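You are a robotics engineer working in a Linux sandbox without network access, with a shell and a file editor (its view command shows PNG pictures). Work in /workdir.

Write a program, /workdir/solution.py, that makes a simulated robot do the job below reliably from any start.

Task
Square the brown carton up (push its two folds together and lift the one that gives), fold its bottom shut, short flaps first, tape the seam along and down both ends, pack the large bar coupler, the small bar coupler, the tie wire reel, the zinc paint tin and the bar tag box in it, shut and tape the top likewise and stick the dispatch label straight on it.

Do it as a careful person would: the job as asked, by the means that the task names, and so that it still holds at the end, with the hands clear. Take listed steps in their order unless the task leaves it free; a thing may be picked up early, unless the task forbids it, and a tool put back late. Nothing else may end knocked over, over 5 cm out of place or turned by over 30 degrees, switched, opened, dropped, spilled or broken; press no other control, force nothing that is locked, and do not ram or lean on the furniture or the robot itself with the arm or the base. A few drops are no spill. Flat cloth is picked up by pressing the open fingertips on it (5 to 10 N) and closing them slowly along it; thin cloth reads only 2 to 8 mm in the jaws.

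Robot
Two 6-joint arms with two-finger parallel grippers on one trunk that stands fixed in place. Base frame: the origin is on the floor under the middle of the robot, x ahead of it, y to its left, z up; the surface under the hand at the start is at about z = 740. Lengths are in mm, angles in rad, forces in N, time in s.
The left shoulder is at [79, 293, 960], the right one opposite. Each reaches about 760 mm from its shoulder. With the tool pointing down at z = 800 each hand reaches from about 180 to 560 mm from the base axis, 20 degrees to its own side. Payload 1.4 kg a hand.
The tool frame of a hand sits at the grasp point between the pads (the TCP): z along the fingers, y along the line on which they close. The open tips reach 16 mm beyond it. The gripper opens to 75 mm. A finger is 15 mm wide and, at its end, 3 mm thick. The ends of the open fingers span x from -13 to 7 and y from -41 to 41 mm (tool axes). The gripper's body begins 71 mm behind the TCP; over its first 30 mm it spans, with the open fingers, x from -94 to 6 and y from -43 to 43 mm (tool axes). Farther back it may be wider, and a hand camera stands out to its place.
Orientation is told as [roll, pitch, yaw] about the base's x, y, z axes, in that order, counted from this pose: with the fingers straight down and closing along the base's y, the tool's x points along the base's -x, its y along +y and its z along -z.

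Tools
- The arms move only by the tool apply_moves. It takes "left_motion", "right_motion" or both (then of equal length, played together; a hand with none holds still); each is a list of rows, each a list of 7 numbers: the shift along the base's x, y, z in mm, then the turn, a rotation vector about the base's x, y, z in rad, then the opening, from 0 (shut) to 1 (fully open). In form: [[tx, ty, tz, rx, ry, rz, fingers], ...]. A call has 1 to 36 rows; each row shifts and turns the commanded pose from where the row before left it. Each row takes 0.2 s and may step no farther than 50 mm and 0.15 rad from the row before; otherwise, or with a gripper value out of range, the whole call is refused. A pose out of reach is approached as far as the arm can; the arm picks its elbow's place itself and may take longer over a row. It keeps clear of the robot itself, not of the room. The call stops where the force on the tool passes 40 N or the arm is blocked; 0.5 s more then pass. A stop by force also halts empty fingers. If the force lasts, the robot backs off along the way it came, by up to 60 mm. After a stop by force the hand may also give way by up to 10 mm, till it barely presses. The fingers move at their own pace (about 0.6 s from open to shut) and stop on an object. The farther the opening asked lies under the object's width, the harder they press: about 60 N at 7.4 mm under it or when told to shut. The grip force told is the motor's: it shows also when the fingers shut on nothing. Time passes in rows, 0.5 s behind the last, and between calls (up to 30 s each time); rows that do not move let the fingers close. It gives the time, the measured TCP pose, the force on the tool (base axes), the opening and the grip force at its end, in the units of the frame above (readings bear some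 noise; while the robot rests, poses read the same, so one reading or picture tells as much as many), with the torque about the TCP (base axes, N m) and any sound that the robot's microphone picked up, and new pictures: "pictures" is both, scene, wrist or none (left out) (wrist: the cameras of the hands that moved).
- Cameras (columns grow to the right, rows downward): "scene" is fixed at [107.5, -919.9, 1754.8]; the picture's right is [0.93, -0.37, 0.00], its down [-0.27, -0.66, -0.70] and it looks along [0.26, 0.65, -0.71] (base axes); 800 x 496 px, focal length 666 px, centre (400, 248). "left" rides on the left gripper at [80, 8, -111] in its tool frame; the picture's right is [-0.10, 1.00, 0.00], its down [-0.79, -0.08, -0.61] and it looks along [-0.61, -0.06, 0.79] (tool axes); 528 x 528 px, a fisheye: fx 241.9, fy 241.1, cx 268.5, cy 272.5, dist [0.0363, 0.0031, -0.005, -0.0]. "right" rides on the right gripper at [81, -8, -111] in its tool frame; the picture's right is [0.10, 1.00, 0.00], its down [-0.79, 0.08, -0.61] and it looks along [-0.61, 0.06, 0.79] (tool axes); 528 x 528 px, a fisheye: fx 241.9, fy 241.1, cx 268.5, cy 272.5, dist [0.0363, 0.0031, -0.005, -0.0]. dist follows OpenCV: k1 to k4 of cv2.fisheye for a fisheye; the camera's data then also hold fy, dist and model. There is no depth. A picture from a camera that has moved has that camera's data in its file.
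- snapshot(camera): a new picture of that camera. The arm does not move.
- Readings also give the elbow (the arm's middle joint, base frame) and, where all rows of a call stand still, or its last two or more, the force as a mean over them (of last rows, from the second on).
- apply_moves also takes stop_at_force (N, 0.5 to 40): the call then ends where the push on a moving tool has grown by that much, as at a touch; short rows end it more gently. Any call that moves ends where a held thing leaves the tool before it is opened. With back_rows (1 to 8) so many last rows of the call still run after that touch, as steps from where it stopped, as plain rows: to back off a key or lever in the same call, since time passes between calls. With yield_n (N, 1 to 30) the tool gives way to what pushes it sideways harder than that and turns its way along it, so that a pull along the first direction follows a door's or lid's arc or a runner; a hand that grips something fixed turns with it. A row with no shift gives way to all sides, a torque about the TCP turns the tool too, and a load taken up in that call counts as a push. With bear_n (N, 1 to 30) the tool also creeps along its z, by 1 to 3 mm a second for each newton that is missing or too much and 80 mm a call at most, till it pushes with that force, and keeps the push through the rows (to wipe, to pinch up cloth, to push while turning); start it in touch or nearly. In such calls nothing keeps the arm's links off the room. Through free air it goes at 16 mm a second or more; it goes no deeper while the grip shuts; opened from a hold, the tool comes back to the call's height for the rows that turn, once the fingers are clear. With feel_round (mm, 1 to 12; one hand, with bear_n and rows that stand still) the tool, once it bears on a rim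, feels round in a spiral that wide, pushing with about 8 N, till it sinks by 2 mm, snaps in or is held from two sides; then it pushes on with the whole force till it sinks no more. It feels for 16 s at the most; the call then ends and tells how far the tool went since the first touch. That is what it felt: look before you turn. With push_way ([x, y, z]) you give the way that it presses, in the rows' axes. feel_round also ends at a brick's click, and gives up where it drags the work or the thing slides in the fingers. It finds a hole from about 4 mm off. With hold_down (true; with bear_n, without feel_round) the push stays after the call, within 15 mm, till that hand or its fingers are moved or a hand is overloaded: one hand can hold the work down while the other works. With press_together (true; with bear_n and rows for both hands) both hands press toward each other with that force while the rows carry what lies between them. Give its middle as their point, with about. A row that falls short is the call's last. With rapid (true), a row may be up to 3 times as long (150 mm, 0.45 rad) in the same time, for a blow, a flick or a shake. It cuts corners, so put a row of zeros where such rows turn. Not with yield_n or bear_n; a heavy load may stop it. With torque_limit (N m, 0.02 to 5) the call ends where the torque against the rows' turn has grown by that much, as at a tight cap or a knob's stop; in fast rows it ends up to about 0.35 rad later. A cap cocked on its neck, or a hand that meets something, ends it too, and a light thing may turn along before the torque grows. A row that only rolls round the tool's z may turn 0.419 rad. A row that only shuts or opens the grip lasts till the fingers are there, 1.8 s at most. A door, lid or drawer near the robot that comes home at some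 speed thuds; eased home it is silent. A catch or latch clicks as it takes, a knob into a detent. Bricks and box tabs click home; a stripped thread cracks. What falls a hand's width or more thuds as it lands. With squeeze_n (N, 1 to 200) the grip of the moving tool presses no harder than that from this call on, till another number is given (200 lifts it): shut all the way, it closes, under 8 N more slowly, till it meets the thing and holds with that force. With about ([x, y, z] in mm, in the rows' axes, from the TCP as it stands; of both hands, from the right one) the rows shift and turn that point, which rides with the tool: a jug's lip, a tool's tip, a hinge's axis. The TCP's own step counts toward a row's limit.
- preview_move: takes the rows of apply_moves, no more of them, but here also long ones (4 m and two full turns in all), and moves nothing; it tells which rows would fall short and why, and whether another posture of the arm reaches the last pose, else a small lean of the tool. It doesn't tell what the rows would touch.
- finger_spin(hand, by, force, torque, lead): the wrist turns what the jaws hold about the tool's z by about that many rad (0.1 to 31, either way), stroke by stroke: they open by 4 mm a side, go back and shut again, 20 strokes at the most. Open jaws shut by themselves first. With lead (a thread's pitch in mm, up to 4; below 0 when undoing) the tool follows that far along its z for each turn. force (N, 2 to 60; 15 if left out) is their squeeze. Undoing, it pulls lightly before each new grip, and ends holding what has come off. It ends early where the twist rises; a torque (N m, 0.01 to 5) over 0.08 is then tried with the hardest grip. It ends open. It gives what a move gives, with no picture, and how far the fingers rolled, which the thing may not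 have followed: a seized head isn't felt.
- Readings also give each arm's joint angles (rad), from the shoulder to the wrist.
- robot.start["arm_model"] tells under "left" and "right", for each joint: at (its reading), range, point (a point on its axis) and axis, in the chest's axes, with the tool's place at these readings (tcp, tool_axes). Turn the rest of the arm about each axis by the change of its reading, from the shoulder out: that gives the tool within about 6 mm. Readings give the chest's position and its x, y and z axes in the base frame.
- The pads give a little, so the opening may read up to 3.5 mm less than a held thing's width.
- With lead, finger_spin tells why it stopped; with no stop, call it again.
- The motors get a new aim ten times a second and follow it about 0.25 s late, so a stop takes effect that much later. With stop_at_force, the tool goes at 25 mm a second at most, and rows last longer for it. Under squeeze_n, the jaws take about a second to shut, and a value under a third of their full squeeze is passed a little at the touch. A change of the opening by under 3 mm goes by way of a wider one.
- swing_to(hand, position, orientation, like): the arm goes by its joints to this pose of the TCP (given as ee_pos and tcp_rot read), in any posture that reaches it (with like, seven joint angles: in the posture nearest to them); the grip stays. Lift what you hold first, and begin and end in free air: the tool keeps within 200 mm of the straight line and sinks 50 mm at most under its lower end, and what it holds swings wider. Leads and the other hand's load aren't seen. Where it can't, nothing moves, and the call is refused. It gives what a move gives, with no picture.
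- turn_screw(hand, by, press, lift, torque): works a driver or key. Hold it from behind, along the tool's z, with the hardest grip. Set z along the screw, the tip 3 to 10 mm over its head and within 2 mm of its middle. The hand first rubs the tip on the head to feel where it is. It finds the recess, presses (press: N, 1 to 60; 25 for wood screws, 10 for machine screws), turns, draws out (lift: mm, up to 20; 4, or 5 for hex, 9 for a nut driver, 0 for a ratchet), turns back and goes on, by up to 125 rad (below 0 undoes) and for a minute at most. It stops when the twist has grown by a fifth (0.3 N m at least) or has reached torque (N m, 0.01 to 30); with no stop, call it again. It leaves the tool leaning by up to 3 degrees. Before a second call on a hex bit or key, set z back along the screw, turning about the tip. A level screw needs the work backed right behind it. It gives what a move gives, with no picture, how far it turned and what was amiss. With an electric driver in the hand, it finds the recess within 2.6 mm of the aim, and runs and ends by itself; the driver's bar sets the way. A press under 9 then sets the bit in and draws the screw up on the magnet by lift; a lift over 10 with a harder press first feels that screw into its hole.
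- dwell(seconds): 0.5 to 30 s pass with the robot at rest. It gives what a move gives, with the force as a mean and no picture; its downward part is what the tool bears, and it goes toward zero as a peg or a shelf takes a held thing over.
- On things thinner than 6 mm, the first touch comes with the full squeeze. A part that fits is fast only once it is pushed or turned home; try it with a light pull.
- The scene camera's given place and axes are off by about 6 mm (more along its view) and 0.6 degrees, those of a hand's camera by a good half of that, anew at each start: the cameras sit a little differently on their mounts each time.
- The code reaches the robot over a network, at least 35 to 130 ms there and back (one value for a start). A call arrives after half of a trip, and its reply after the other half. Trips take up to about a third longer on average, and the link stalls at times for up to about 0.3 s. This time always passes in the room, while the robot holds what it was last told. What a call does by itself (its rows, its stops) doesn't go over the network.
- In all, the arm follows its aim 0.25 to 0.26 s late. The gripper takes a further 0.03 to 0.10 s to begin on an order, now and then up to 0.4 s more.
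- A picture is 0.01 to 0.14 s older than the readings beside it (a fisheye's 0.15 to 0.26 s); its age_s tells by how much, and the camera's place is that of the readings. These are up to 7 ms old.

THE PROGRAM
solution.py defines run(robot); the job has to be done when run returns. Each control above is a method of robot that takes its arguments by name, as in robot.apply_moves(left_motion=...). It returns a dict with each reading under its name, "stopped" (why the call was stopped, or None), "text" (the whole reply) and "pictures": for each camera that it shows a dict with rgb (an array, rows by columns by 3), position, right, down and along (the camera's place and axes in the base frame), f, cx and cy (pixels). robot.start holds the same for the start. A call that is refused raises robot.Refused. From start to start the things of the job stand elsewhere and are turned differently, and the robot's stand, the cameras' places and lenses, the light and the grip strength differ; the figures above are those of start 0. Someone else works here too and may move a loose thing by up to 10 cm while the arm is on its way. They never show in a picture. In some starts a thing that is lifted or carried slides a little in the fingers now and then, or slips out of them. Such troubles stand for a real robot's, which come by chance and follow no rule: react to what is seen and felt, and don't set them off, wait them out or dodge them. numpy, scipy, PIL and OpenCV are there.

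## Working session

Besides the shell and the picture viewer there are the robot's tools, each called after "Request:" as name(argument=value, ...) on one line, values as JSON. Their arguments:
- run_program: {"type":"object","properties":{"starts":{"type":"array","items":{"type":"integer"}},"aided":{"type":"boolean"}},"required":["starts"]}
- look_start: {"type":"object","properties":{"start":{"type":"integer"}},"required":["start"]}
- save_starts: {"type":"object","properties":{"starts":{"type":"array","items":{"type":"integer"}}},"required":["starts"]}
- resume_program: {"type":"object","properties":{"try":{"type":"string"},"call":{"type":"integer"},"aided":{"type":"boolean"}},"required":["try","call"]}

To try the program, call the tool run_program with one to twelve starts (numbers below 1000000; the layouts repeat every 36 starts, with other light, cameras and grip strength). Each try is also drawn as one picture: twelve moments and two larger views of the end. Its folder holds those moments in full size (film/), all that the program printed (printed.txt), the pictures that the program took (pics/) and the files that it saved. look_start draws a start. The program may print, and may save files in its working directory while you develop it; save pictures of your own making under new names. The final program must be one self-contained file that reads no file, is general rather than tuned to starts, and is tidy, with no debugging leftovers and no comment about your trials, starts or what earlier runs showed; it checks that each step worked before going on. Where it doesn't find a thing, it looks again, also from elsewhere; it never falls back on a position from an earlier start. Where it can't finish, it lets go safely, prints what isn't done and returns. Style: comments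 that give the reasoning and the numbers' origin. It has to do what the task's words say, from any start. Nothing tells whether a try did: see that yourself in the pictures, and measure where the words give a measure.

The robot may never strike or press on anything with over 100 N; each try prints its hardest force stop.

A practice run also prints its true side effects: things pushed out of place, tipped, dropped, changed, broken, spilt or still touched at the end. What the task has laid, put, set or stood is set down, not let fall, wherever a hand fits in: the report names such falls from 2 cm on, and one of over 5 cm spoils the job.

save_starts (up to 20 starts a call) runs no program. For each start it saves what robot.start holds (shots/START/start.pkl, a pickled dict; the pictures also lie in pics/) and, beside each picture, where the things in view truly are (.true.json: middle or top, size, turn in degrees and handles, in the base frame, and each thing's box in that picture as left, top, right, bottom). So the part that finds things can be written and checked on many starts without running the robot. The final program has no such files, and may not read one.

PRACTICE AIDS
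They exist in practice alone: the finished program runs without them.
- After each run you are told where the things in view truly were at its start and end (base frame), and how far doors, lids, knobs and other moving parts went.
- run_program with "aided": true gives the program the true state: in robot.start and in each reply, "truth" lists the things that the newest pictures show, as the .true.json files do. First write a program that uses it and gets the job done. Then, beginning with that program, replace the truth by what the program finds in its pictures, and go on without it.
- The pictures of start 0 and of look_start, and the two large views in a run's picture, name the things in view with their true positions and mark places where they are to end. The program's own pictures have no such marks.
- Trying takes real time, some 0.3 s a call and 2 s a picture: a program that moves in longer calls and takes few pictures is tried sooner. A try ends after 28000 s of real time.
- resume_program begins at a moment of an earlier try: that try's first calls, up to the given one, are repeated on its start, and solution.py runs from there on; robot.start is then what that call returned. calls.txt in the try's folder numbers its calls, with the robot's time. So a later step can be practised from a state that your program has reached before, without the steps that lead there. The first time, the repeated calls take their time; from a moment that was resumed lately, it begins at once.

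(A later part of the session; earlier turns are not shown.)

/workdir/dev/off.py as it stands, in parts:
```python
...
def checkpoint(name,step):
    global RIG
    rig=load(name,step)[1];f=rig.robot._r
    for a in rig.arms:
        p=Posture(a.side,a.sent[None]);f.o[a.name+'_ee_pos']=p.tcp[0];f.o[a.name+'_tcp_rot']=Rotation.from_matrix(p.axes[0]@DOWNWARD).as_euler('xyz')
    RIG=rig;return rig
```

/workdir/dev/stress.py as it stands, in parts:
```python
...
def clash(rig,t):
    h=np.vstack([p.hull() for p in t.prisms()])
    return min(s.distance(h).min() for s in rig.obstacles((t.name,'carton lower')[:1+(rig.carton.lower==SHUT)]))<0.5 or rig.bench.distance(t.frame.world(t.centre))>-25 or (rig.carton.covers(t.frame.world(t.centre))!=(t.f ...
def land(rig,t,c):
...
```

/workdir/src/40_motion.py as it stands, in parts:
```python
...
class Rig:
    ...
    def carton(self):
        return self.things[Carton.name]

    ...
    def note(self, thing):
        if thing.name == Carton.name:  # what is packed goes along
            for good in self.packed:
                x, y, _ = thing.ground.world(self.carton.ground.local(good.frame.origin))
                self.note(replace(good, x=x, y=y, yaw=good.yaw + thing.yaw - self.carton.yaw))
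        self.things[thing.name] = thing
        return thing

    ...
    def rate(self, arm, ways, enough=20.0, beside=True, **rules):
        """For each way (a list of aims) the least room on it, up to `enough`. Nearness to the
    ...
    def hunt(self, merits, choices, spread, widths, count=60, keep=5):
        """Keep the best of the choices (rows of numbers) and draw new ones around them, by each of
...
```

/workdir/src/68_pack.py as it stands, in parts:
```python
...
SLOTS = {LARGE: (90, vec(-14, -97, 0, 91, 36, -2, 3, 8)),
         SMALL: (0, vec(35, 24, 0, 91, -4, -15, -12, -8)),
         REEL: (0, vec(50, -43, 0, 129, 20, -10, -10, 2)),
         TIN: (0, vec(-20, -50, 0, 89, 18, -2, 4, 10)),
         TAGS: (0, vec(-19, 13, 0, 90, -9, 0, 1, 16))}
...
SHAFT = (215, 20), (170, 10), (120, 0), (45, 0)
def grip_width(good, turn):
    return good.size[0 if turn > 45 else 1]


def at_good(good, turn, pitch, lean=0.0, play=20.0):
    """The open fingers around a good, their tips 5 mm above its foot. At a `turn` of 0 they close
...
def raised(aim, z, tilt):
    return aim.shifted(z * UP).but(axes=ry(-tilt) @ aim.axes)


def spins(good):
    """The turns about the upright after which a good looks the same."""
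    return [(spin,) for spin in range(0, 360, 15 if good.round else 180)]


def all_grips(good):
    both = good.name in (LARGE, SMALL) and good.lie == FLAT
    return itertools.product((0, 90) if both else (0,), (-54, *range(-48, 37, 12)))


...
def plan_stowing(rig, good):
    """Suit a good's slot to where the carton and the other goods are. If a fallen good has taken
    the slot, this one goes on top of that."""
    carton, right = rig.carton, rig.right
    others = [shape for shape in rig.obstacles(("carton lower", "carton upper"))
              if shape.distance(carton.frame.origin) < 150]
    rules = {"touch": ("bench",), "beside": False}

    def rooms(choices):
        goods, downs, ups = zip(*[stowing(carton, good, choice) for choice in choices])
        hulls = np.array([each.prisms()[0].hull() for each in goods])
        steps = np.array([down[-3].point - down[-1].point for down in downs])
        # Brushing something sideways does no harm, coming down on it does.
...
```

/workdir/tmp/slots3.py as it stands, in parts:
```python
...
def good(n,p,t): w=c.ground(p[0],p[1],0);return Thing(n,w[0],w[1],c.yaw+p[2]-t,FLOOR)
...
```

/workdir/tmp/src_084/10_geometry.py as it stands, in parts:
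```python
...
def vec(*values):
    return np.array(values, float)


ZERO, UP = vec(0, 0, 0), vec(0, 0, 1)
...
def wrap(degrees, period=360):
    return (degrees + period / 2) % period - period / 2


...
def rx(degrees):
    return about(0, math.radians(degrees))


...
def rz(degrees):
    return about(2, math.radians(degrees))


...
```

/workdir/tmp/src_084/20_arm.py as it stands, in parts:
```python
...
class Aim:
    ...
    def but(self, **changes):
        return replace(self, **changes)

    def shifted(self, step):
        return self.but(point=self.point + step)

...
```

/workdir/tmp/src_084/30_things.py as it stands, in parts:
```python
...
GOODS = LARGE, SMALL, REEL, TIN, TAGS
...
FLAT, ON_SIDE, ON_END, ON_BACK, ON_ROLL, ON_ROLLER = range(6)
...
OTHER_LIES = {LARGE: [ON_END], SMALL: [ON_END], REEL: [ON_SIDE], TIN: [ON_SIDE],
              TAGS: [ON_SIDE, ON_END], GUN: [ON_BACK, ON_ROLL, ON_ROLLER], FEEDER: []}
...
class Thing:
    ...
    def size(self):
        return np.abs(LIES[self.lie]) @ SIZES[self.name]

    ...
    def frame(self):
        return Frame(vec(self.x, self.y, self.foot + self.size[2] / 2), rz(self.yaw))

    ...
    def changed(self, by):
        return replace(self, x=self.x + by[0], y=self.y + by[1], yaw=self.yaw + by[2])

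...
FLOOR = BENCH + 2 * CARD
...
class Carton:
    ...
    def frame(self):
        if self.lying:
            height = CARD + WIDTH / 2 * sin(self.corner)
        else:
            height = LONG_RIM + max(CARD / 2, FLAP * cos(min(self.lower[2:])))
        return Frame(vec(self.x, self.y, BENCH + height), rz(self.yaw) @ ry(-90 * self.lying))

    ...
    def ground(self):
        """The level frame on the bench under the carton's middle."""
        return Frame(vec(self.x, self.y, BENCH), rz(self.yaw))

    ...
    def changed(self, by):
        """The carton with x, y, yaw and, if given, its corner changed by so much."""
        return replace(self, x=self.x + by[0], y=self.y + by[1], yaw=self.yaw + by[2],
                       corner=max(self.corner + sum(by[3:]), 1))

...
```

View /workdir/tmp/a.png

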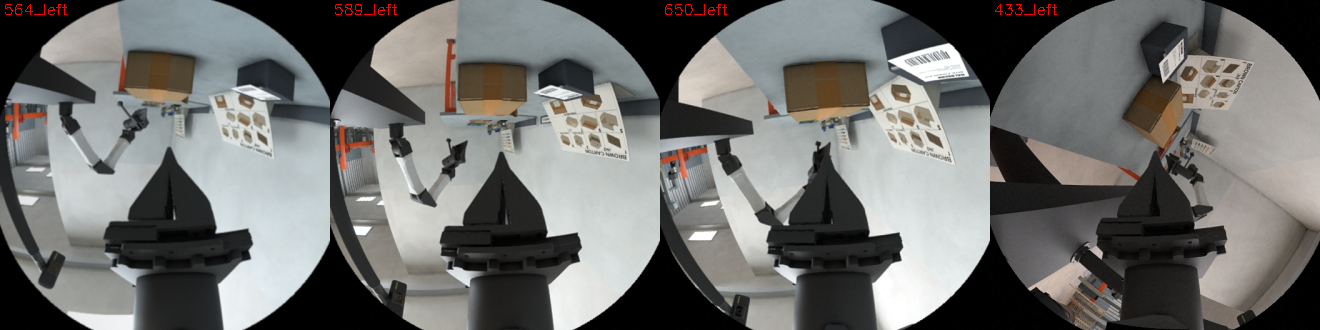

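```bash
cd /workdir; cat src/40_motion.py; cat dev/dry.py | cut -c1-240; cat dev/stubs.py | cut -c1-240
```

```text
# ---------------------------------------------------------------------------------------------
# Moving
# ---------------------------------------------------------------------------------------------

ROW_TIME, ROWS_PER_CALL = 0.2, 36
ROW_SHIFT, ROW_TURN = 45.0, 0.135  # nine tenths of what apply_moves allows in one row
FAR = 80.0  # clearances beyond this are all alike
ROBOT_BERTH = 15.0  # the robot refuses poses that come near itself, so keep further from it
JOINT_BERTH = vec(0.1, 0.1, 0.45, 0.2, 0.2, 0.2)  # the robot follows badly with a straight elbow
PARKED = {name: Aim(vec(390, 290 * side, 1240), pointing(-15 * side, 25))  # out of all ways
          for name, side in (("left", 1), ("right", -1))}


def between(first, second):
    """The least distance between two sets of balls, for each posture."""
    a, b = first[..., :3] - vec(400, 0, 900), second[..., :3] - vec(400, 0, 900)
    squares = ((a ** 2).sum(-1)[..., None] + (b ** 2).sum(-1)[..., None, :]
               - 2 * a @ np.swapaxes(b, -1, -2))
    return (np.sqrt(np.maximum(squares, 0)) - first[..., 3:] - second[..., None, :, 3]).min((1, 2))


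class Rig:
    """The robot and what is known of the things around it."""

    def __init__(self, robot):
        self.robot = robot
        self.arms = self.left, self.right = Arm("left"), Arm("right")
        self.things = {}  # by name; a thing that is in a hand is that arm's load instead
        self.fixtures = []  # other shapes to keep clear of
        self.bench = None  # a prism whose outline is the bench top's
        self.random = np.random.default_rng(0)
        self.attempt = 0  # how often the present step has failed
        self.maybe = ()  # how else the carton may lie, should the present move go wrong
        self.gun_home = None  # where the gun belongs
        self.tape_laid = False  # the gun has done its run, but is not yet back there
        self.fallen = []  # the names of things that may have tumbled and are yet to be found
        self.label = None  # the label's frame, once it lies on the carton
        self.scene_faults = np.zeros(6)  # shift and tilt of the scene camera, in its own axes
        self.casts = {}  # each camera's colour cast
        self.take(robot.start)
        for arm in self.arms:
            arm.sent = arm.read
            self.reset(arm, arm.gap)

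    @property
    def carton(self):
        return self.things[Carton.name]

    @property
    def loose(self):
        return [thing for name, thing in self.things.items() if name in GOODS and thing.foot < FLOOR]

    @property
    def packed(self):
        return [thing for name, thing in self.things.items() if name in GOODS and thing.foot >= FLOOR]

    def note(self, thing):
        if thing.name == Carton.name:  # what is packed goes along
            for good in self.packed:
                x, y, _ = thing.ground.world(self.carton.ground.local(good.frame.origin))
                self.note(replace(good, x=x, y=y, yaw=good.yaw + thing.yaw - self.carton.yaw))
        self.things[thing.name] = thing
        return thing

    def other(self, arm):
        return self.right if arm is self.left else self.left

    def take(self, reply):
        """Take over the readings of a reply."""
        for arm in self.arms:
            axes = Rotation.from_euler("xyz", reply[arm.name + "_tcp_rot"]).as_matrix() @ DOWNWARD
            arm.read = arm.inverse(vec(*reply[arm.name + "_ee_pos"])[None], axes[None])[0][0]
            arm.gap = float(reply[arm.name + "_finger_gap"])

    def reset(self, arm, gap):
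        """Go on from where the arm stands."""
        arm.effort = arm.lead = arm.trim = np.zeros(6)
        arm.aim = Aim(arm.tool(*TIP), arm.tool.axes, min(gap, FULL_GAP))

    # -- clearance ------------------------------------------------------------------------------

    def obstacles(self, ignore=()):
        shapes = [prism for thing in self.things.values() for prism in thing.prisms()]
        return [shape for shape in shapes + self.fixtures if not shape.name.startswith(ignore)]

    def gauge(self, arm, ignore=(), touch=(), beside=True):
        """A function of joint angles and gaps that tells how much room the arm has there.

        Shapes whose names begin as in `ignore` do not count, those in `touch` (and the "bench")
        do not count for the pads. `beside` lists the other arm's aims; True takes it where it is
        and False leaves it out."""
        shapes = [(shape, 0) for shape in self.obstacles(ignore)]
        shapes += [(shape, ROBOT_BERTH) for shape in TRUNK]
        bounds = [shape.frame.world(BOX_CORNERS * shape.extent) for shape, _ in shapes]
        other = self.other(arm)
        if beside:
            aims = [other.aim] if beside is True else beside
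            others = np.vstack(np.concatenate(other.balls(other.solve(aims)[0], other.gap), 1))
            others = others[others[:, 3] > 7]

        def room(q, gaps):
            hand, links = arm.balls(q, np.maximum(gaps, arm.gap) if arm.load else gaps)
            balls = np.concatenate([hand, links[:, 3:]], 1)
            pads = np.arange(balls.shape[1]) < PAD_BALLS
            pads[len(FINGERS) + len(HAND_BODY):hand.shape[1]] = True  # the load touches, too
            free = balls[..., 2] - balls[..., 3] - BENCH
            if "bench" in touch:
                free[:, pads] = FAR
            low, high = balls[..., :3] - balls[..., 3:] - FAR, balls[..., :3] + balls[..., 3:] + FAR
            for (shape, berth), corners in zip(shapes, bounds):
                near = ((high > corners.min(0)) & (low < corners.max(0))).all(-1)
                if shape.name.startswith(touch):
                    near[:, pads] = False
                if near.any():
                    some = balls[near]
                    free[near] = np.minimum(free[near],
                                            shape.distance(some[:, :3]) - some[:, 3] - berth)
            stout = balls[0, :, 3] > 7
            own = between(hand[:, stout[:hand.shape[1]]], links[:, :10]) - ROBOT_BERTH
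            free = np.where(own > 0, free.min(1), np.minimum(free.min(1), own))
            if beside:
                free = np.minimum(free, between(balls[:, stout], others) - ROBOT_BERTH)
            return free
        return room

    def rate(self, arm, ways, enough=20.0, beside=True, **rules):
        """For each way (a list of aims) the least room on it, up to `enough`. Nearness to the
        joints' ends counts alike: 0.1 rad is worth 10 mm."""
        aims = [aim for way in ways for aim in way]
        q, spare = arm.solve(aims)
        command = arm.commands(q, arm.efforts(q, aims))
        # Near full stretch a radian of the elbow is worth few millimetres.
        spare = np.minimum(spare + 0.05, np.minimum((command - JOINT_MIN) * vec(1, 1, 0.4, 1, 1, 1),
                                                    JOINT_MAX - command).min(1))
        starts = np.cumsum([0] + [len(way) for way in ways[:-1]])
        scores = np.minimum(100 * spare - 1000 * np.maximum(0.03 - spare, 0), enough)
        reachable = np.minimum.reduceat(scores, starts) > 0
        check = np.flatnonzero(np.repeat(reachable, [len(way) for way in ways]))
        gaps, room = np.array([aim.gap for aim in aims]), self.gauge(arm, beside=beside, **rules)
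        other = self.other(arm)
        others = [other.told_balls([other.aim] if beside is True else beside)] if beside else []
        for chunk in filter(len, np.array_split(check, len(check) // 300 + 1)):
            told = arm.told_balls([aims[i] for i in chunk])
            own = ([between(told, np.vstack(balls)) for balls in others]
                   + [(shape.distance(told[..., :3]) - told[..., 3]).min(1) for shape in TRUNK])
            scores[chunk] = np.min([scores[chunk], room(q[chunk], gaps[chunk]),
                                    np.min(own, 0) - ROBOT_BERTH], 0)
        return np.minimum.reduceat(scores, starts) - 100 * ~reachable

    def best(self, arm, make, choices, cost=None, least=0.0, **rules):
        """The choice for which make(*choice) is the roomiest way, less its cost (in mm). Once a
        step has failed twice, chance has a growing say, so that it is tried in other ways."""
        choices = list(choices)
        scores = self.rate(arm, [make(*choice) for choice in choices], **rules)
        costs = np.array([cost(*choice) if cost else 0 for choice in choices])
        costs = costs + 1.5 * max(self.attempt - 1, 0) * self.random.random(len(costs))
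        if scores.max() < least:
            raise Setback(f"the {arm.name} hand has no room ({scores.max():.0f} mm at best)")
        return choices[int(np.argmax(np.where(scores >= least, scores - costs, -np.inf)))]

    def hunt(self, merits, choices, spread, widths, count=60, keep=5):
        """Keep the best of the choices (rows of numbers) and draw new ones around them, by each of
        the widths times `spread` in turn. It returns the best merit and its choice."""
        choices = np.array(choices, float)
        scores = merits(choices)
        for width in widths:
            top = np.argsort(-scores)[:keep]
            new = self.random.normal(choices[np.resize(top, count)], width * spread)
            choices, scores = np.vstack([choices[top], new]), np.r_[scores[top], merits(new)]
        return scores.max(), choices[scores.argmax()]

    # -- playing rows ---------------------------------------------------------------------------

    def play(self, tracks):
        """Send tracks {arm: (joint angles, efforts, gaps)} of equal length as rows."""
        commands = {}
        for arm, (q, effort, _) in tracks.items():
            command = arm.commands(q, effort) + arm.trim
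            for row, step in zip(command, np.diff(q, axis=0, prepend=arm.solve([arm.aim])[0])):
                arm.lead = np.clip(arm.lead + 1.5 * step, -DRAG, DRAG)
                row += arm.lead
            commands[arm] = np.vstack([arm.sent, np.clip(command, JOINT_MIN + 0.02, JOINT_MAX - 0.02)])
        # Cut up any step that would be too long for one row.
        parts = 1
        for arm, command in commands.items():
            posture = Posture(arm.side, command)
            parts = np.maximum(parts, np.ceil(np.maximum(
                norm(np.diff(posture.tcp, axis=0)) / (ROW_SHIFT + 2),
                norm(turn_between(posture.axes[:-1], posture.axes[1:])) / (ROW_TURN + 0.005))))
        times = np.concatenate([i + np.arange(1, n + 1) / n for i, n in enumerate(parts)])
        for some in np.array_split(times, math.ceil(len(times) / ROWS_PER_CALL)):
            self.send({arm: (np.stack([np.interp(some, range(len(c)), c) for c in command.T], 1),
                             tracks[arm][2][np.ceil(some).astype(int) - 1])
                       for arm, command in commands.items()})
        for arm, (_, effort, _) in tracks.items():
            arm.effort = effort[-1]

    def send(self, rows, missed=0.0):
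        """Call apply_moves with {arm: (joint angles to command, gaps)}. A row that falls short is
        the call's last; the rest follow as long as no more than 12 mm have been `missed` in all."""
        motions = {}
        for arm, (command, gaps) in rows.items():
            posture = Posture(arm.side, np.vstack([arm.sent, command]))
            motions[arm.name + "_motion"] = np.c_[
                np.diff(posture.tcp, axis=0), turn_between(posture.axes[:-1], posture.axes[1:]),
                np.clip(gaps, 0, FULL_GAP) / FULL_GAP].round(6).tolist()
        try:
            reply = self.robot.apply_moves(**motions)
        except self.robot.Refused as refusal:
            raise self.halted(f"refused: {refusal}") from None
        short = "; ".join(f"{key}: {reply[key]}" for key in reply if "out of reach" in key)
        done = max(map(int, re.findall(r"row (\d+)", short)), default=len(gaps))
        missed += sum(float(shift) + 100 * float(turn)
                      for shift, turn in re.findall(r"([\d.]+) mm and ([\d.]+) rad", short))
        for arm, (command, _) in rows.items():
            arm.sent = command[done - 1]
            arm.adrift |= arm.name in short
        self.heed(reply, [short] * (missed > 12))
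        if done < len(gaps):
            self.send({arm: [part[done:] for part in row] for arm, row in rows.items()}, missed)

    def heed(self, reply, troubles):
        """Take over a reply, and raise a setback if it tells of a stop or a slip."""
        self.take(reply)
        for arm in self.arms:
            if reply["stopped"]:  # this sets the commands of both hands back to where they are
                arm.sent = arm.read
            if arm.holds(GUN, *GOODS) and arm.gap < 10:  # they are at least 20 mm thick
                x, y, _ = arm.tool.world(arm.load.frame.origin)
                thing, arm.load = replace(arm.load.thing, x=x, y=y, foot=BENCH), None
                self.fallen.append(self.note(thing).name)
                troubles.append(f"the {thing.name} has slipped out of the fingers")
        if troubles or reply["stopped"]:
            raise self.halted("; ".join(troubles) or reply["stopped"])

    def halted(self, why):
        for arm in self.arms:
            self.reset(arm, 0.0 if arm.load or (arm.aim.gap == 0 and arm.gap < 8) else arm.gap)
            arm.adrift = True
        return Setback(why)

    def move(self, ways, speed=80.0):
        """Lead the hands along straight lines through their aims, {arm: aims}, in step."""
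        last = {arm: arm.aim for arm in ways}
        samples = {arm: [] for arm in ways}
        for i in range(max(map(len, ways.values()))):
            goals = {arm: way[min(i, len(way) - 1)] for arm, way in ways.items()}
            # A turn counts as the way of a point 120 mm out, a change of force as the 5 mm
            # per N by which the arm gives.
            length = max(max(norm(goal.point - last[arm].tool(*goal.at)),
                             120 * norm(turn_between(last[arm].axes, goal.axes)),
                             5 * norm(goal.force - last[arm].force)) for arm, goal in goals.items())
            count = max(1, math.ceil(length / (speed * ROW_TIME)))
            for arm, goal in goals.items():
                samples[arm] += last[arm].toward(goal, np.arange(1, count + 1) / count)
            last = goals
        tracks = {}
        for arm, aims in samples.items():
            q, spare = arm.solve(aims)
            if spare.min() < -0.14:
                raise Setback(f"the {arm.name} hand cannot reach")
            tracks[arm] = q, arm.efforts(q, aims), np.array([aim.gap for aim in aims])
        self.play(tracks)
        for arm in ways:
            arm.aim = last[arm]

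    def grip(self, arm, gap):
        """Work the fingers alone; such a row lasts until they are there."""
        self.send({arm: ([arm.sent] * 2, [gap] * 2)})
        arm.aim = arm.aim.but(gap=gap)

    def grasp(self, arm, thing, width, held):
        """Shut the fingers on a thing, which then lies at the frame `held` in the hand."""
        self.grip(arm, 0)
        print(f"  grasp {thing.name} {arm.gap:.1f} of {width:.0f}")  # DEV
        if not -6 < arm.gap - width < 5:  # the pads give by up to 3.5 mm
            raise Setback(f"the fingers have missed the {thing.name}")
        self.things.pop(thing.name, None)
        arm.load = thing.taken(held)

    def release(self, arm, thing, gap):
        """Open the fingers on a load that has been set down as `thing`."""
        self.grip(arm, min(max(gap, arm.gap + 7), FULL_GAP))
        arm.load, arm.aim = None, arm.aim.eased()
        self.note(thing)

    def settle(self, *arms, within=1.5):
        """In free air, add to the commands what friction has kept the joints from doing."""
        for _ in range(2):
            late = [arm for arm in arms if norm(arm.lag) > within]
            if not late:
                return
            for arm in late:
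                missing = arm.solve([arm.aim])[0][0] - arm.true_joints()[0]
                arm.trim = np.clip(arm.trim + 0.8 * missing, -0.04, 0.04)
            self.move({arm: [arm.aim] for arm in late})

    # -- free travel ----------------------------------------------------------------------------

    def route(self, arm, goal, berth, **rules):
        """Corner postures of a free way to `goal`: two random trees, then cut short."""
        ends = arm.solve([arm.aim, goal])[0]
        gap, gauge = max(arm.aim.gap, goal.gap), self.gauge(arm, **rules)

        def room(q):
            """What is carried stays over the bench, so that it cannot fall on the floor."""
            if not arm.holds(GUN, *GOODS):
                return gauge(q, gap)
            posture = Posture(arm.side, q)
            centres = arm.footing().world(posture.tcp + posture.axes @ arm.load.centre)
            return np.minimum(gauge(q, gap), berth - 30 - self.bench.distance(centres))

        tight, widening = np.minimum(room(ends), berth) - 1.5, 30

        def free(a, b):
            """Near a tight end the way need only be as roomy as that end."""
            q = np.linspace(a, b, int(np.abs(b - a) @ vec(25, 25, 20, 12, 9, 5)) + 2)
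            need = (tight + widening * norm(q[:, None] - ends)).min(1)
            return (room(q) >= np.minimum(need, berth)).all()

        if free(*ends):
            return ends
        trees = [[[ends[0]]], [[ends[1]]]]  # each tree is a list of ways from its root
        for turn in range(900):
            tree, facing = trees[turn % 2], trees[1 - turn % 2]
            slack = vec(0.5, 0.7, 0.7, 0.8, 0.6, 0.6) * min(0.2 + turn / 150, 1.2)  # short ways first
            widening = 30 if turn < 300 else 5
            target = self.random.uniform(
                *np.clip([ends.min(0) - slack, ends.max(0) + slack],
                         JOINT_MIN + arm.faults[:6] + JOINT_BERTH,
                         JOINT_MAX + arm.faults[:6] - JOINT_BERTH))
            way = min(tree, key=lambda w: norm(w[-1] - target))
            new = way[-1] + unit(target - way[-1]) * min(norm(target - way[-1]),
                                                         self.random.uniform(0.1, 0.7))
            if not free(way[-1], new):
                continue
            tree.append(way + [new])
            rest = min(facing, key=lambda w: norm(w[-1] - new))
            if free(new, rest[-1]):
                corners = (way + [new] + rest[::-1])[::1 - 2 * (turn % 2)]
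                break
        else:
            raise Setback(f"the {arm.name} arm finds no free way")
        for _ in range(25):
            i, j = sorted(self.random.choice(len(corners) - 1, 2, replace=False))
            a, b = (corners[k] + self.random.random() * (corners[k + 1] - corners[k])
                    for k in (i, j))
            if free(a, b):
                corners = corners[:i + 1] + [a, b] + corners[j + 1:]
        return np.array(corners)

    def travel(self, goals, berth=25.0, pace=1.0, ignore=()):
        """Bring the hands to their goals, {arm: aim}, through free air: together if they then
        keep apart, else one after the other."""
        if len(goals) == 2:
            try:
                routes = {arm: self.route(arm, goal, berth, ignore=ignore, beside=False)
                          for arm, goal in goals.items()}
                tracks = self.paced(routes, pace)
                gaps = between(*(np.concatenate(arm.balls(tracks[arm], FULL_GAP), 1)
                                 for arm in self.arms))
                if gaps.min() >= min(berth + ROBOT_BERTH, gaps[0] - 2, gaps[-1] - 2):
                    return self.follow(tracks, goals)
            except Setback:
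                pass
            first = max(goals, key=lambda arm: self.rate(arm, [[goals[arm]]], enough=FAR)[0])
            for arm in (first, self.other(first)):
                self.travel({arm: goals[arm]}, berth, pace, ignore)
            return None
        routes = {arm: self.route(arm, goal, berth, ignore=ignore) for arm, goal in goals.items()}
        return self.follow(self.paced(routes, pace), goals) if goals else None

    @staticmethod
    def paced(routes, pace):
        """The routes cut into equally many rows, with a gentle start and end."""
        fine, clocks = {}, {}
        for arm, corners in routes.items():
            fine[arm] = np.vstack([np.linspace(a, b, 12) for a, b in zip(corners, corners[1:])])
            posture = Posture(arm.side, fine[arm])
            clocks[arm] = np.r_[0, np.cumsum(1e-6 + np.maximum.reduce([
                norm(np.diff(posture.tcp, axis=0)) / ROW_SHIFT,
                norm(turn_between(posture.axes[:-1], posture.axes[1:])) / ROW_TURN,
                np.abs(np.diff(fine[arm], axis=0)).max(1) / 0.2]))]
        count = math.ceil(max(clock[-1] for clock in clocks.values()) / pace)
        shares = np.r_[np.arange(count) + 0.6, count] / count
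        return {arm: np.stack([np.interp(shares * clock[-1], clock, q) for q in fine[arm].T], 1)
                for arm, clock in clocks.items()}

    def follow(self, tracks, goals):
        for arm in tracks:
            arm.trim = np.zeros(6)
            self.anchor(arm)
        # Fingers shut only half way there, where they cannot pinch what they have just left.
        self.play({arm: (q, arm.efforts(q, [goals[arm].eased()] * len(q)),
                         np.maximum(goals[arm].gap, arm.aim.gap * (np.arange(len(q)) < len(q) // 2)))
                   for arm, q in tracks.items()})
        for arm, goal in goals.items():
            arm.aim = goal.eased()
            self.anchor(arm)

    def anchor(self, arm):
        """Rows are relative, so after a stop tell the robot the command outright."""
        if not arm.adrift or self.rate(arm, [[arm.aim]], enough=FAR)[0] < 8:
            return
        posture = Posture(arm.side, arm.sent[None])
        angles = Rotation.from_matrix(posture.axes[0] @ DOWNWARD).as_euler("xyz")
        try:
            self.heed(self.robot.swing_to(hand=arm.name, position=posture.tcp[0].tolist(),
                                          orientation=angles.tolist(),
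                                          like=np.insert(arm.sent, 2, 0).tolist()), [])
            arm.adrift = False
        except self.robot.Refused:
            pass
# dry run of the steps on the stored layouts, perception stubbed out:  dry.py first last layouts...
exec(open('/workdir/dev/off.py').read())
look=lambda rig,*c:[]
def locate_carton(rig,views,*g): return rig.carton
def locate(rig,name,*a,**k): return rig.things[name]
def unfold(rig,hold,h):
    rig.move({a:[hold[a](11,0,11)] for a in rig.arms});return 11
if os.path.exists('/workdir/dev/stubs.py'): exec(open('/workdir/dev/stubs.py').read())
if __name__=='__main__':
  for n in sys.argv[3:] or range(36):
    rig=checkpoint(n,int(sys.argv[1])) if '_' in str(n) else layout(int(n));o=[];t0=time.time()
    for name,step in STEPS[int(sys.argv[1]):int(sys.argv[2])+1]:
        try: step(rig);c=rig.carton;o.append(f"{rig.robot.last['time_s']:.0f}s")
        except Setback as e: o.append(f"{name} FAILS {e} "+' '.join(f'{x.name}:{x.lineno}' for x in traceback.extract_tb(e.__traceback__)[1:4]));break
    c=rig.carton;print(n,*o,I([c.x,c.y,c.yaw]),'cpu %.0f'%(time.time()-t0),flush=True)
peek=lambda *a:None
_g=Rig.grasp
def _g2(s,arm,thing,width,*a,**k):
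    s.grip=lambda arm,gap,**o:(setattr(arm,'gap',width),setattr(arm,'aim',arm.aim.but(gap=0)));_g(s,arm,thing,width,*a,**k);del s.grip
Rig.grasp=_g2
check_gun=check_tape=lambda rig:None
Arm.lag=property(lambda s:ZERO)
search=lambda *a:(-1,0,None);TRUTH['inside top']=dict(centre=0,yaw=0)
fit_label=lambda views,frame,*a:frame
_t=Rig.take
def _t2(s,reply):
    g=[a.gap for a in s.arms];_t(s,reply)
    for a,x in zip(s.arms,g):
        if a.load and a.gap<10: a.gap=x
Rig.take=_t2
def find_fallen(rig,name):
    c=sys._getframe(1).f_locals.get('choice');t=rig.things[name];rig.fallen=[]
    if c: rig.note(replace(t.changed((*c[0],0)),lie=FLAT if t.lie>ON_BACK else t.lie))
def at_view(name,i):
    global RIG
    rig=Run(name).rig(i);f=rig.robot._r
    for a in rig.arms:
        p=Posture(a.side,a.sent[None]);f.o[a.name+'_ee_pos']=p.tcp[0];f.o[a.name+'_tcp_rot']=Rotation.from_matrix(p.axes[0]@DOWNWARD).as_euler('xyz')
    RIG=rig;rig.attempt=0;return rig
```

```bash
cd /workdir; sed -n 1,175p src/57_survey.py
```

```text
# ---------------------------------------------------------------------------------------------
# Finding the things
# ---------------------------------------------------------------------------------------------

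MATERIALS = {LARGE: ("steel",), SMALL: ("brass",), TAGS: ("yellow",), TIN: ("steel", "green"),
             REEL: ("blue", "white"), FEEDER: ("black", "white"), GUN: ("red",)}
# The plainest things are looked for first, so that their places are ruled out for the others.
PLAINEST_FIRST = TAGS, REEL, TIN, SMALL, LARGE


def pattern(thing):
    """What a thing looks like from above. A cut at half height lies within its outline from
    wherever it is seen."""
    name, (length, width, height) = thing.name, thing.size
    level = partial(patch, length=length, width=None if thing.round else max(width, 24))
    patches = [(level(height / 2), *MATERIALS[name])]
    if name == GUN and thing.lie == FLAT:
        patches.append((patch(height / 2, 108, at=TAPE_ROLL), "tape", "red"))
    elif thing.lie == ON_BACK:  # the side plate hides half of the roll and some of the handle
        patches = [(patch(height / 2, 100, 24, (-13, 0)), "red"),
                   (patch(height - 8, 80, 44, (TAPE_ROLL[0], -56)), "tape", "red")]
    elif name == GUN:
        hub = LIES[thing.lie] @ TAPE_ROLL
        patches.append((patch(height / 2 + hub[2] + 20, 98, 49, hub), "tape", "red"))
    elif name == FEEDER:
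        patches += [(level(10), "black"), (patch(height, *SIZES[LABEL][:2], (LABEL_LEAD, 0)), "white")]
    elif name == TIN:
        patches += [(level(5), "green"), (level(height), "steel")][:1 + thing.round]
    elif name == REEL and thing.round:
        patches = [(level(height), "blue"), (level(height), *MATERIALS[name])]
    return patches


def find_bench(rig, views):
    """The bench top measures 700 by 1200 mm, and the carton lies near its front, in the middle."""
    carton, size = rig.carton, (700, 1200)
    middle = carton.ground(170, 0, 0)[:2]
    plan = Plan(views, middle - 900, middle + 900, 8)
    score, x, y, yaw = plan.match([(patch(0, *size), "bench")], carton.yaw + np.arange(-45, 46),
                                  norm(plan.xy - middle) < 220)
    print(f"  bench {score:.2f}", I([x, y, yaw, *(middle - (x, y))]))  # DEV
    if score < 0.2:
        raise Setback("the bench is not to be seen")
    return block("bench", Frame(vec(x, y, BENCH), rz(yaw)), (*size, 999))


def find_board(rig, views):
    """The instruction board, 420 by 300 mm, stands behind the carton and leans back."""
    carton = rig.carton
    middle = carton.frame(0, 60, -300)[:2]
    plan = Plan(views, middle - 450, middle + 450, 6, carton.prisms())
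    score, x, y, yaw = plan.match([(patch(3, 60, 420), "steel")],
                                  carton.yaw + np.arange(-45, 46, 3), norm(plan.xy - middle) < 200)
    foot = Frame(vec(x, y, BENCH), rz(yaw)).child((-30, 0, 0), ry(20))
    return [block("board", foot.child((30, 0, 150)), (60, 440, 320))] if score > 0.15 else []


def search(rig, views, known, reach):
    """Look for a thing within `reach` of where it was known. It returns by how much its edges are
    plainer than they need be, how likely it is all in all, and the thing as it is seen."""
    name, middle, patches = known.name, known.frame.origin[:2], pattern(known)
    others = [prism for thing in rig.things.values() if thing.name != name
              for prism in thing.prisms()]
    corners = rig.bench.frame.world(BOX_CORNERS * rig.bench.extent)[:, :2]
    span = reach + max(norm(p.frame.origin[:2]) + norm(p.extent[:2]) for p, *_ in patches)
    low, high = np.clip([middle - span, middle + span], corners.min(0), corners.max(0))
    others = [prism for prism in others if prism.distance(vec(*middle, BENCH)) < span + 150]
    plan = Plan(views, low - 30, high + 30, 3 if name in GOODS else 5, others)
    points = np.dstack([plan.xy, np.full(plan.xy.shape[:2], known.foot + 10)])
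    overhang = 20 if name == GUN else -10  # the gun's handle may stand out over the bench's edge
    allowed = ((rig.bench.distance(points) < overhang) & (norm(plan.xy - middle) < reach)
               & (rig.carton.covers(points) == (known.foot >= FLOOR)))
    for prism in others:
        allowed &= prism.distance(points) > 3
    for board in rig.fixtures:  # its pictures are not the things
        allowed &= (np.abs(board.frame.local(points)[..., :2] - (200, 0)) > (240, 230)).any(-1)
    yaws = {GUN: range(-180, 180, 4), FEEDER: range(90, 270, 5)}.get(
        name, known.yaw + np.arange(-90, 90, 6))
    score, x, y, yaw = plan.match(patches, [known.yaw] if known.round else yaws, allowed, known.foot)
    print(f"  search {name} {known.lie} {known.foot:.0f} {score:.2f}", I([x, y]), end="")  # DEV
    guesses = [replace(known, x=x, y=y, yaw=yaw)] * (score > 0.22)
    if name in GOODS and name in rig.things and name not in rig.fallen:  # steel shows little colour
        guesses.append(known)
    merit, thing = max((pin_down(rig, views, guess, others) for guess in guesses),
                       key=lambda pair: pair[0], default=(0, known))
    print(f" -> {merit:.2f}", I([thing.x, thing.y, thing.yaw]), "true", I(TRUTH.get(name.replace("tape", "red tape"), {}).get("centre", ())))  # DEV
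    return merit - (0.5 if name == GUN else 0.64), 3 * merit + score - apart(known, thing) / 500, thing


def pin_down(rig, views, thing, others):
    """How well the edges of a thing that is roughly known show in the views, and its place."""
    views = nearest(views, thing.frame.origin, 4)
    if thing.name in GOODS:
        snaps = [pair for pair in (snap(rig, view, thing, others) for view in views) if pair[0]]
        merit = np.mean([merit for merit, _ in snaps] or 0)
        return merit, thing.changed(next((by for each, by in snaps if each > 0.85 * merit), ZERO))
    reach, edges = (10, card_edges) if thing.name == GUN else (20, paper_edges)
    result = fit(views, lambda by: thing.changed(by).prisms()[thing.name == FEEDER:3], (5, 5, 6),
                 reach, edges, others + thing.prisms()[3:], 6.0)
    return result.support, thing.changed(result.x)


def look_afresh(rig, target, facing=UP, arm=None):
    """Views of a place from somewhere else, by the hand on whose side of the carton it lies."""
    arm = arm or (rig.left if target[1] > rig.carton.y - 50 else rig.right)
    aims, _ = vantages(rig, arm, target, 60)  # things may not be where they should: keep well off
    rays = unit(np.array([aim.tool(*HAND_BODY[-1, :3]) for aim in aims]) - target)
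    hidden = np.any([ray_hits(prism, target + 30 * facing, rays) < 300
                     for prism in rig.carton.prisms()], 0)
    aside = np.abs([ray @ aim.axes[:, 1] for ray, aim in zip(rays, aims)])
    merits = rays @ facing - hidden - 0.4 * aside + 0.3 * rig.random.random(len(aims))
    rig.travel({arm: aims[merits.argmax()]}, 55)
    return look(rig, arm.name, "scene")


def any_way_up(*things):
    return [replace(thing, lie=lie) for thing in things for lie in (FLAT, *OTHER_LIES[thing.name])]


def locate(rig, name, views, reach=140, *guesses):
    """Find a thing where it was last seen or, as someone may move it by 100 mm, around there."""
    for turn, more in enumerate((0, 0, 100, 100, 300, 600, 600)):
        tries = guesses or (any_way_up(rig.things[name]) if more else [rig.things[name]])
        merit, _, thing = max((search(rig, views, guess, reach + more) for guess in tries),
                              key=lambda find: (find[0] > 0, find[1]))
        if merit > 0:
            return rig.note(thing)
        thing = (thing, tries[0])[turn % 2]
        views = look_afresh(rig, thing.frame.world(thing.centre))
    raise Setback(f"the {name} is not to be seen")


def find_fallen(rig, name):
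    """A thing that has slipped may lie any way up, and if it is a good, in the carton, too."""
    known, feet, views = rig.things[name], [BENCH], look(rig, "scene", "left", "right")
    if name in GOODS and rig.carton.lower == SHUT and apart(known, rig.carton) < 220:
        feet.append(FLOOR)
        views += look_afresh(rig, rig.carton.ground(0, 0, 20), UP, rig.right)[:1]
    for reach in (300, 40):  # roughly at first, then from close by
        views += look_afresh(rig, known.frame.world(known.centre))[:1]
        known = locate(rig, name, views, reach, *any_way_up(*[replace(known, foot=foot) for foot in feet]))
    rig.fallen = [other for other in rig.fallen if other != name]


def review_goods(rig):
    """After a mishap with one good, the others may not be where they were either."""
    others = [good for good in rig.loose if good.name not in rig.fallen]
    views = others and look_afresh(rig, np.mean([good.frame.origin for good in others], 0))
    for name in PLAINEST_FIRST:
        if name in rig.fallen:
            find_fallen(rig, name)
        elif rig.things.get(name) in others:
            locate(rig, name, views)


class Shadowgraph:
    """Where a view shows card, on a screen that stands in the carton and faces the camera."""
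    CELL, HALF = 7, 50

    def __init__(self, view, middle, others):
        ray = middle - view.frame.origin
        right = unit(np.cross(ray, UP))
        self.frame = Frame(view.frame.origin, np.c_[right, np.cross(unit(ray), right), unit(ray)])
        self.depth = norm(ray)
        rows, columns = np.mgrid[-self.HALF:self.HALF + 1, -self.HALF:self.HALF + 1] * self.CELL
        points = self.frame.world(np.dstack([columns, rows, np.full(rows.shape, self.depth)]))
        colours = view.colours(view.project(points))
        self.seen = view.sees(points, others)
        self.card = self.seen & (likeness(colours, "brown") > 0.3)

    def shadow(self, plates):
        local = self.frame.local(plates)
        cells = local[..., :2] / np.maximum(local[..., 2:], 20) * self.depth / self.CELL + self.HALF
        canvas = np.zeros(self.seen.shape, np.uint8)
        for outline in np.round(cells * 8).astype(np.int32):
```

```bash
cd /workdir; cat > tmp/inbox.py <<'E'
exec(open('/workdir/dev/stress.py').read().split("\nif __name__")[0])
def cases(n,seed=0):
    R=np.random.default_rng(seed);runs=[os.path.basename(d) for d in sorted(glob.glob('/workdir/runs/089*')) if d[-2:] not in('16','28','29')]
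    for k in range(n):
        i=k%5;rig=checkpoint(runs[k%len(runs)],6+i);name=GOODS[i];t=rig.things[name];sx,sy=SLOTS[name][1][:2]
        for a in rig.arms: a.aim=a.aim
        while True:
            x=R.normal(sx,25);y=R.normal(sy,20) if R.random()<.5 else R.uniform(sy,120)
            lies=[FLAT]*4+OTHER_LIES[name];p=rig.carton.ground(x,y,0)
            g=replace(t,x=p[0],y=p[1],yaw=rig.carton.yaw+90-SLOTS[name][0]+R.normal(0,35),foot=FLOOR,lie=lies[R.integers(len(lies))])
            if not clash(rig,g): break
        yield rig,g,(x,y,wrap(g.yaw-rig.carton.yaw,180),g.lie)
E
cat > tmp/t.py <<'E'
exec(open('/workdir/tmp/inbox.py').read())
def fw(good,turn,pitch,spin,lean,play):
    aim=at_good(good.changed((0,0,spin)),turn,pitch,lean,play)
    side=rz(good.yaw+spin+turn)@rx(lean)@UP*(1,1,0)
    return [raised(aim.shifted(min(z,120)*side*0.5),z,t) for z,t in (*SHAFT[:-1],(good.size[2]+3,0),(0,0))]
for rig,g,c in cases(40):
    rig.note(g);o=[]
    for leans,play in(((0,),20),((0,),12),((-16,-8,0,8,16),12)):
      for arm in rig.arms[::-1]:
        ws=[fw(g,*gr,*s,l,play) for gr in all_grips(g) for s in spins(g) for l in leans]
        o.append(rig.rate(arm,ws,ignore=(g.name,'carton lower'),touch=('bench',),beside=False).max())
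    print(g.name[:5],I(c),'|',I(o[::2]),'|',I(o[1::2]))
E
time python3 tmp/t.py
```

```text
large -11,-84,4,0 | -2,-0,-0 | 2,3,10
small 44,94,65,2 | -14,-11,-11 | -16,-16,-10
tie w 18,-43,9,0 | -1,-1,8 | -1,-1,5
zinc  -11,15,64,0 | -3,-1,-1 | -4,-3,-3
bar t -23,69,-78,0 | -7,-7,-5 | -9,-9,-8
large 24,-24,9,0 | -4,-4,9 | -18,-18,-9
small 27,63,-27,0 | -9,-7,-4 | -9,-6,-4
tie w 59,-43,-67,1 | -15,-15,-1 | -16,-16,-5
zinc  -52,-41,-66,0 | -8,-8,-5 | -10,-10,-10
bar t -31,8,-35,1 | -8,-8,-6 | -8,-8,-6
large 2,-96,24,2 | -13,-15,-13 | -1653,-1653,-867
small 60,72,-70,2 | -271,-271,-15 | -25,-25,-15
tie w 31,-41,-35,0 | -4,-4,8 | -9,-7,4
zinc  -38,-29,-84,1 | -13,-9,-2 | -16,-12,-8
bar t -23,60,45,2 | -9,-9,-8 | -379,-379,-15
large -32,36,14,2 | -6,-6,-6 | -16,-16,-6
small 38,73,-66,0 | -15,-15,-6 | -14,-15,-6
tie w 31,-32,-60,0 | -4,-4,8 | -10,-8,-2
zinc  -46,-1,-77,0 | -5,-5,-5 | -7,-7,-5
bar t -10,19,77,2 | 6,9,9 | -8,-8,-2
large -17,-75,-10,2 | -15,-15,-6 | -232,-232,-16
small 43,0,6,2 | -10,-10,-10 | -217,-217,-8
tie w 35,114,-62,0 | -13,-13,-6 | -10,-11,-9
zinc  -17,30,-70,0 | -0,2,2 | -3,-3,-3
bar t -24,27,70,0 | -2,2,2 | -11,-11,-11
large 3,-70,35,0 | -8,-8,-6 | -12,-12,-4
small 23,10,38,0 | -11,-9,-3 | -11,-11,-11
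tie w 41,-32,-28,0 | -3,-5,5 | -12,-12,-1
zinc  -30,83,47,0 | -7,-7,-2 | -9,-8,-8
bar t -19,104,83,0 | -13,-13,-11 | -15,-14,-11
large -47,12,1,0 | -8,-9,-9 | -8,-9,-9
small 16,52,-74,2 | -14,-14,6 | -9,-9,-6
tie w 22,-39,62,0 | 2,3,13 | -5,-2,1
zinc  -43,-43,71,0 | -5,-5,-5 | -13,-15,-7
bar t -47,34,86,0 | -12,-13,-12 | -13,-15,-10
large -23,74,10,0 | -8,-7,-5 | -13,-13,-13
small -3,25,-77,0 | -5,-5,6 | -7,-7,-6
tie w 28,-44,77,1 | -10,-9,1 | -305,-305,3
zinc  -15,-18,42,1 | -8,-8,-6 | -847,-847,0
bar t -29,40,52,0 | -10,-9,-8 | -14,-11,-11
real	0m25.914s
user	0m24.648s
sys	0m0.949s
```

```bash
cd /workdir; grep -n "^FINGERS" -B3 -A16 src/20_arm.py; cat > tmp/t.py <<'E'
exec(open('/workdir/tmp/inbox.py').read())
def fishing_way(good,turn,choice):
    spin,pitch,lean,ahead,rise,play,*beside=choice
    aim=at_good(good.changed((0,0,spin)),turn,pitch,lean,play)
    aim=aim.but(at=aim.at+vec(ahead,0,0)-rise*UP@aim.axes)
    over=good.size[2]-rise+3
    return [*[raised(aim.shifted(vec(*beside,0)),z-rise,t) for z,t in SHAFT[:-1]],aim.shifted(vec(*beside,over+10)),aim.shifted(over*UP),aim]
def plan(rig,arm,good,turn):
    rules=dict(touch=('bench',),beside=False)
    def rooms(choices):
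        ws=[fishing_way(good,turn,c) for c in choices]
        return np.min([rig.rate(arm,[w[:-2] for w in ws],ignore=('carton lower',),**rules),
          rig.rate(arm,[w[-2:] for w in ws],ignore=('carton lower','carton upper'),**rules),
          rig.rate(arm,[w[-1:] for w in ws],ignore=('carton lower',),**rules)+12],0)
    def merits(choices):
        skew=0 if good.round else np.abs(wrap(choices[:,0],180))
        return np.minimum(rooms(choices),6)-np.maximum(skew-25,0)-np.maximum(np.abs(choices[:,2:5])-(15,10*(not good.round)+4,good.size[2]-21),0).sum(1)
    cs=[(s+k,p,l,0,good.size[2]-22,30,*(rig.carton.frame.origin-good.frame.origin)[:2]*0.3) for s, in spins(good) for k in((0,) if good.round else(-25,0,25)) for p in(-24,0,24) for l in(-12,0,12)]
    return rig.hunt(merits,cs,vec(8,6,5,3,3,6,10,10),np.geomspace(1.5,0.2,8))
for rig,g,c in cases(40):
    rig.note(g);o=[];t0=time.time()
    for arm in rig.arms[::-1]: o.append(max(((*plan(rig,arm,g,t),t) for t in(0,90) if grip_width(g,t)<62 and not(t and g.round)),key=lambda x:x[0]))
    print(g.name[:5],I(c),'|',I([o[0][0],o[1][0]]),'|',I(o[0][1]),o[0][2],'%.0fs'%(time.time()-t0))
E
time python3 tmp/t.py
```

```text
23-FINGER_ROWS = ((13, 3, 3.5, (-1,)), (5, 4, 4.5, (-8, 1)), (-5, 6, 5.5, (-16, -6, 4)),
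24-               (-18, 12, 8, (-27, -12, 3)), (-34, 21, 11.5, (-41, -20, 0)),
25-               (-55, 30, 15, (-77, -53, -29, -5)))
26:FINGERS = np.array([(x, side * (thick - r), z, r, side) for z, thick, r, xs in FINGER_ROWS
27-                    for x in xs for side in (-1, 1)])
28-PAD_BALLS = 12  # so many of the first balls make up the pads, which are meant to touch things
29-# The rest of the hand: slide plate, crank, motor, camera rod and camera.
30-HAND_BODY = np.array([(x, y, -78, 15) for x in (-80, -56, -32, -8) for y in (-29, 29)]
31-                     + [(-80, 0, -76, 15), (-8, 0, -76, 15), (-78, 0, -95, 14)]
32-                     + [(-CRANK, 0, z, 31) for z in (-105, -135, -166)]
33-                     + [(x, 0, -117, 9) for x in range(-4, 61, 13)] + [(85, 8, -117, 18)], float)
34-# The motor that stands out from the wrist, from the knuckle and in the wrist's axes.
35-WRIST_MOTOR = np.array([(-15, 0, -45, 36), (-62, 0, -8, 37), (-77, 0, 15, 18), (-77, 14, 3, 18),
36-                        (-77, -14, 3, 18)], float)
37-BOX_CORNERS = np.array(list(itertools.product((-1, 1), repeat=3)), float)
38-
39-
40-def headroom(axes, normal):
41-    """How far the shut hand, apart from its pads, keeps from a plane that its tips touch."""
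42-    balls = np.vstack([FINGERS[PAD_BALLS:, :4], HAND_BODY])
large -11,-84,4,0 | 2,6 | -0,2,3,2,11,31,-2,15 90 2s
small 44,94,65,2 | 3,3 | 201,3,14,-3,20,26,-44,-37 0 2s
tie w 18,-43,9,0 | 4,-11 | 265,-17,6,-2,9,27,-13,8 0 1s
zinc  -11,15,64,0 | 6,1 | 300,-0,-6,-2,18,43,-5,-2 0 2s
bar t -23,69,-78,0 | 3,-1 | -7,-30,3,-2,6,21,16,-6 0 1s
large 24,-24,9,0 | 4,-0 | 171,-28,12,14,11,33,-3,-8 90 3s
small 27,63,-27,0 | 6,1 | 17,30,12,-7,4,30,-8,-22 90 3s
tie w 59,-43,-67,1 | 2,-2 | 157,-17,-2,-13,33,13,-43,33 90 2s
zinc  -52,-41,-66,0 | 6,-9 | 237,-1,-8,-2,9,30,30,9 0 2s
bar t -31,8,-35,1 | 6,1 | 184,-1,-6,-4,23,38,5,-0 0 2s
large 2,-96,24,2 | 6,4 | -19,5,-1,1,36,35,-8,32 90 3s
small 60,72,-70,2 | 2,3 | 160,-5,7,4,29,55,-40,-6 0 3s
tie w 31,-41,-35,0 | 4,-9 | 332,20,-5,-1,6,46,-4,8 0 1s
zinc  -38,-29,-84,1 | 6,6 | 175,-13,-3,10,30,37,-10,7 90 3s
bar t -23,60,45,2 | 6,6 | -25,-24,12,0,53,30,9,-17 0 3s
large -32,36,14,2 | 6,6 | 0,0,-12,0,38,30,11,-10 0 3s
small 38,73,-66,0 | 3,2 | 157,-10,14,3,3,30,-29,-36 0 3s
tie w 31,-32,-60,0 | 4,-12 | 353,14,-7,1,8,36,-8,16 0 1s
zinc  -46,-1,-77,0 | 6,4 | 249,0,5,3,16,43,17,21 0 2s
bar t -10,19,77,2 | 6,6 | 0,0,-12,0,53,30,4,-5 0 3s
large -17,-75,-10,2 | 6,6 | 0,-26,-14,5,38,31,-14,9 0 3s
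small 43,0,6,2 | 6,6 | 22,12,-13,3,23,32,-14,-6 90 3s
tie w 35,114,-62,0 | -2,-6 | 147,20,15,4,4,46,-22,-36 0 2s
zinc  -17,30,-70,0 | 6,0 | 244,-1,3,0,18,39,-1,-32 0 2s
bar t -24,27,70,0 | 4,-3 | 11,-5,7,0,9,23,9,-1 0 1s
large 3,-70,35,0 | 1,2 | 18,-16,-4,6,7,24,-21,14 0 3s
small 23,10,38,0 | 6,1 | 19,-26,-14,3,3,32,-3,-1 0 3s
tie w 41,-32,-28,0 | 4,-13 | 338,17,-6,-1,8,40,-7,17 0 2s
zinc  -30,83,47,0 | 3,-7 | 227,-3,-10,1,19,20,21,-29 0 2s
bar t -19,104,83,0 | 4,-8 | 187,13,-3,-2,2,24,7,-22 0 1s
large -47,12,1,0 | 4,-5 | -12,1,12,10,9,40,21,-6 0 3s
small 16,52,-74,2 | 6,6 | 0,-24,0,0,28,30,-4,-16 0 3s
tie w 22,-39,62,0 | 5,-14 | 48,18,-2,-1,6,26,-4,18 0 1s
zinc  -43,-43,71,0 | 6,0 | 277,-1,-9,-3,17,28,19,6 0 2s
bar t -47,34,86,0 | -6,-8 | 3,-9,-6,-1,8,32,58,2 0 2s
large -23,74,10,0 | 2,-3 | -23,-2,15,4,8,31,14,-28 0 3s
small -3,25,-77,0 | 6,3 | 180,0,12,0,4,30,2,-7 0 3s
tie w 28,-44,77,1 | 6,4 | 13,10,-11,8,27,31,-12,-9 0 3s
zinc  -15,-18,42,1 | 6,5 | 10,4,-3,-9,29,28,-1,-15 0 3s
bar t -29,40,52,0 | 4,-6 | 8,-17,13,4,8,23,8,-19 0 1s
real	1m32.146s
user	1m30.163s
sys	0m1.274s
```

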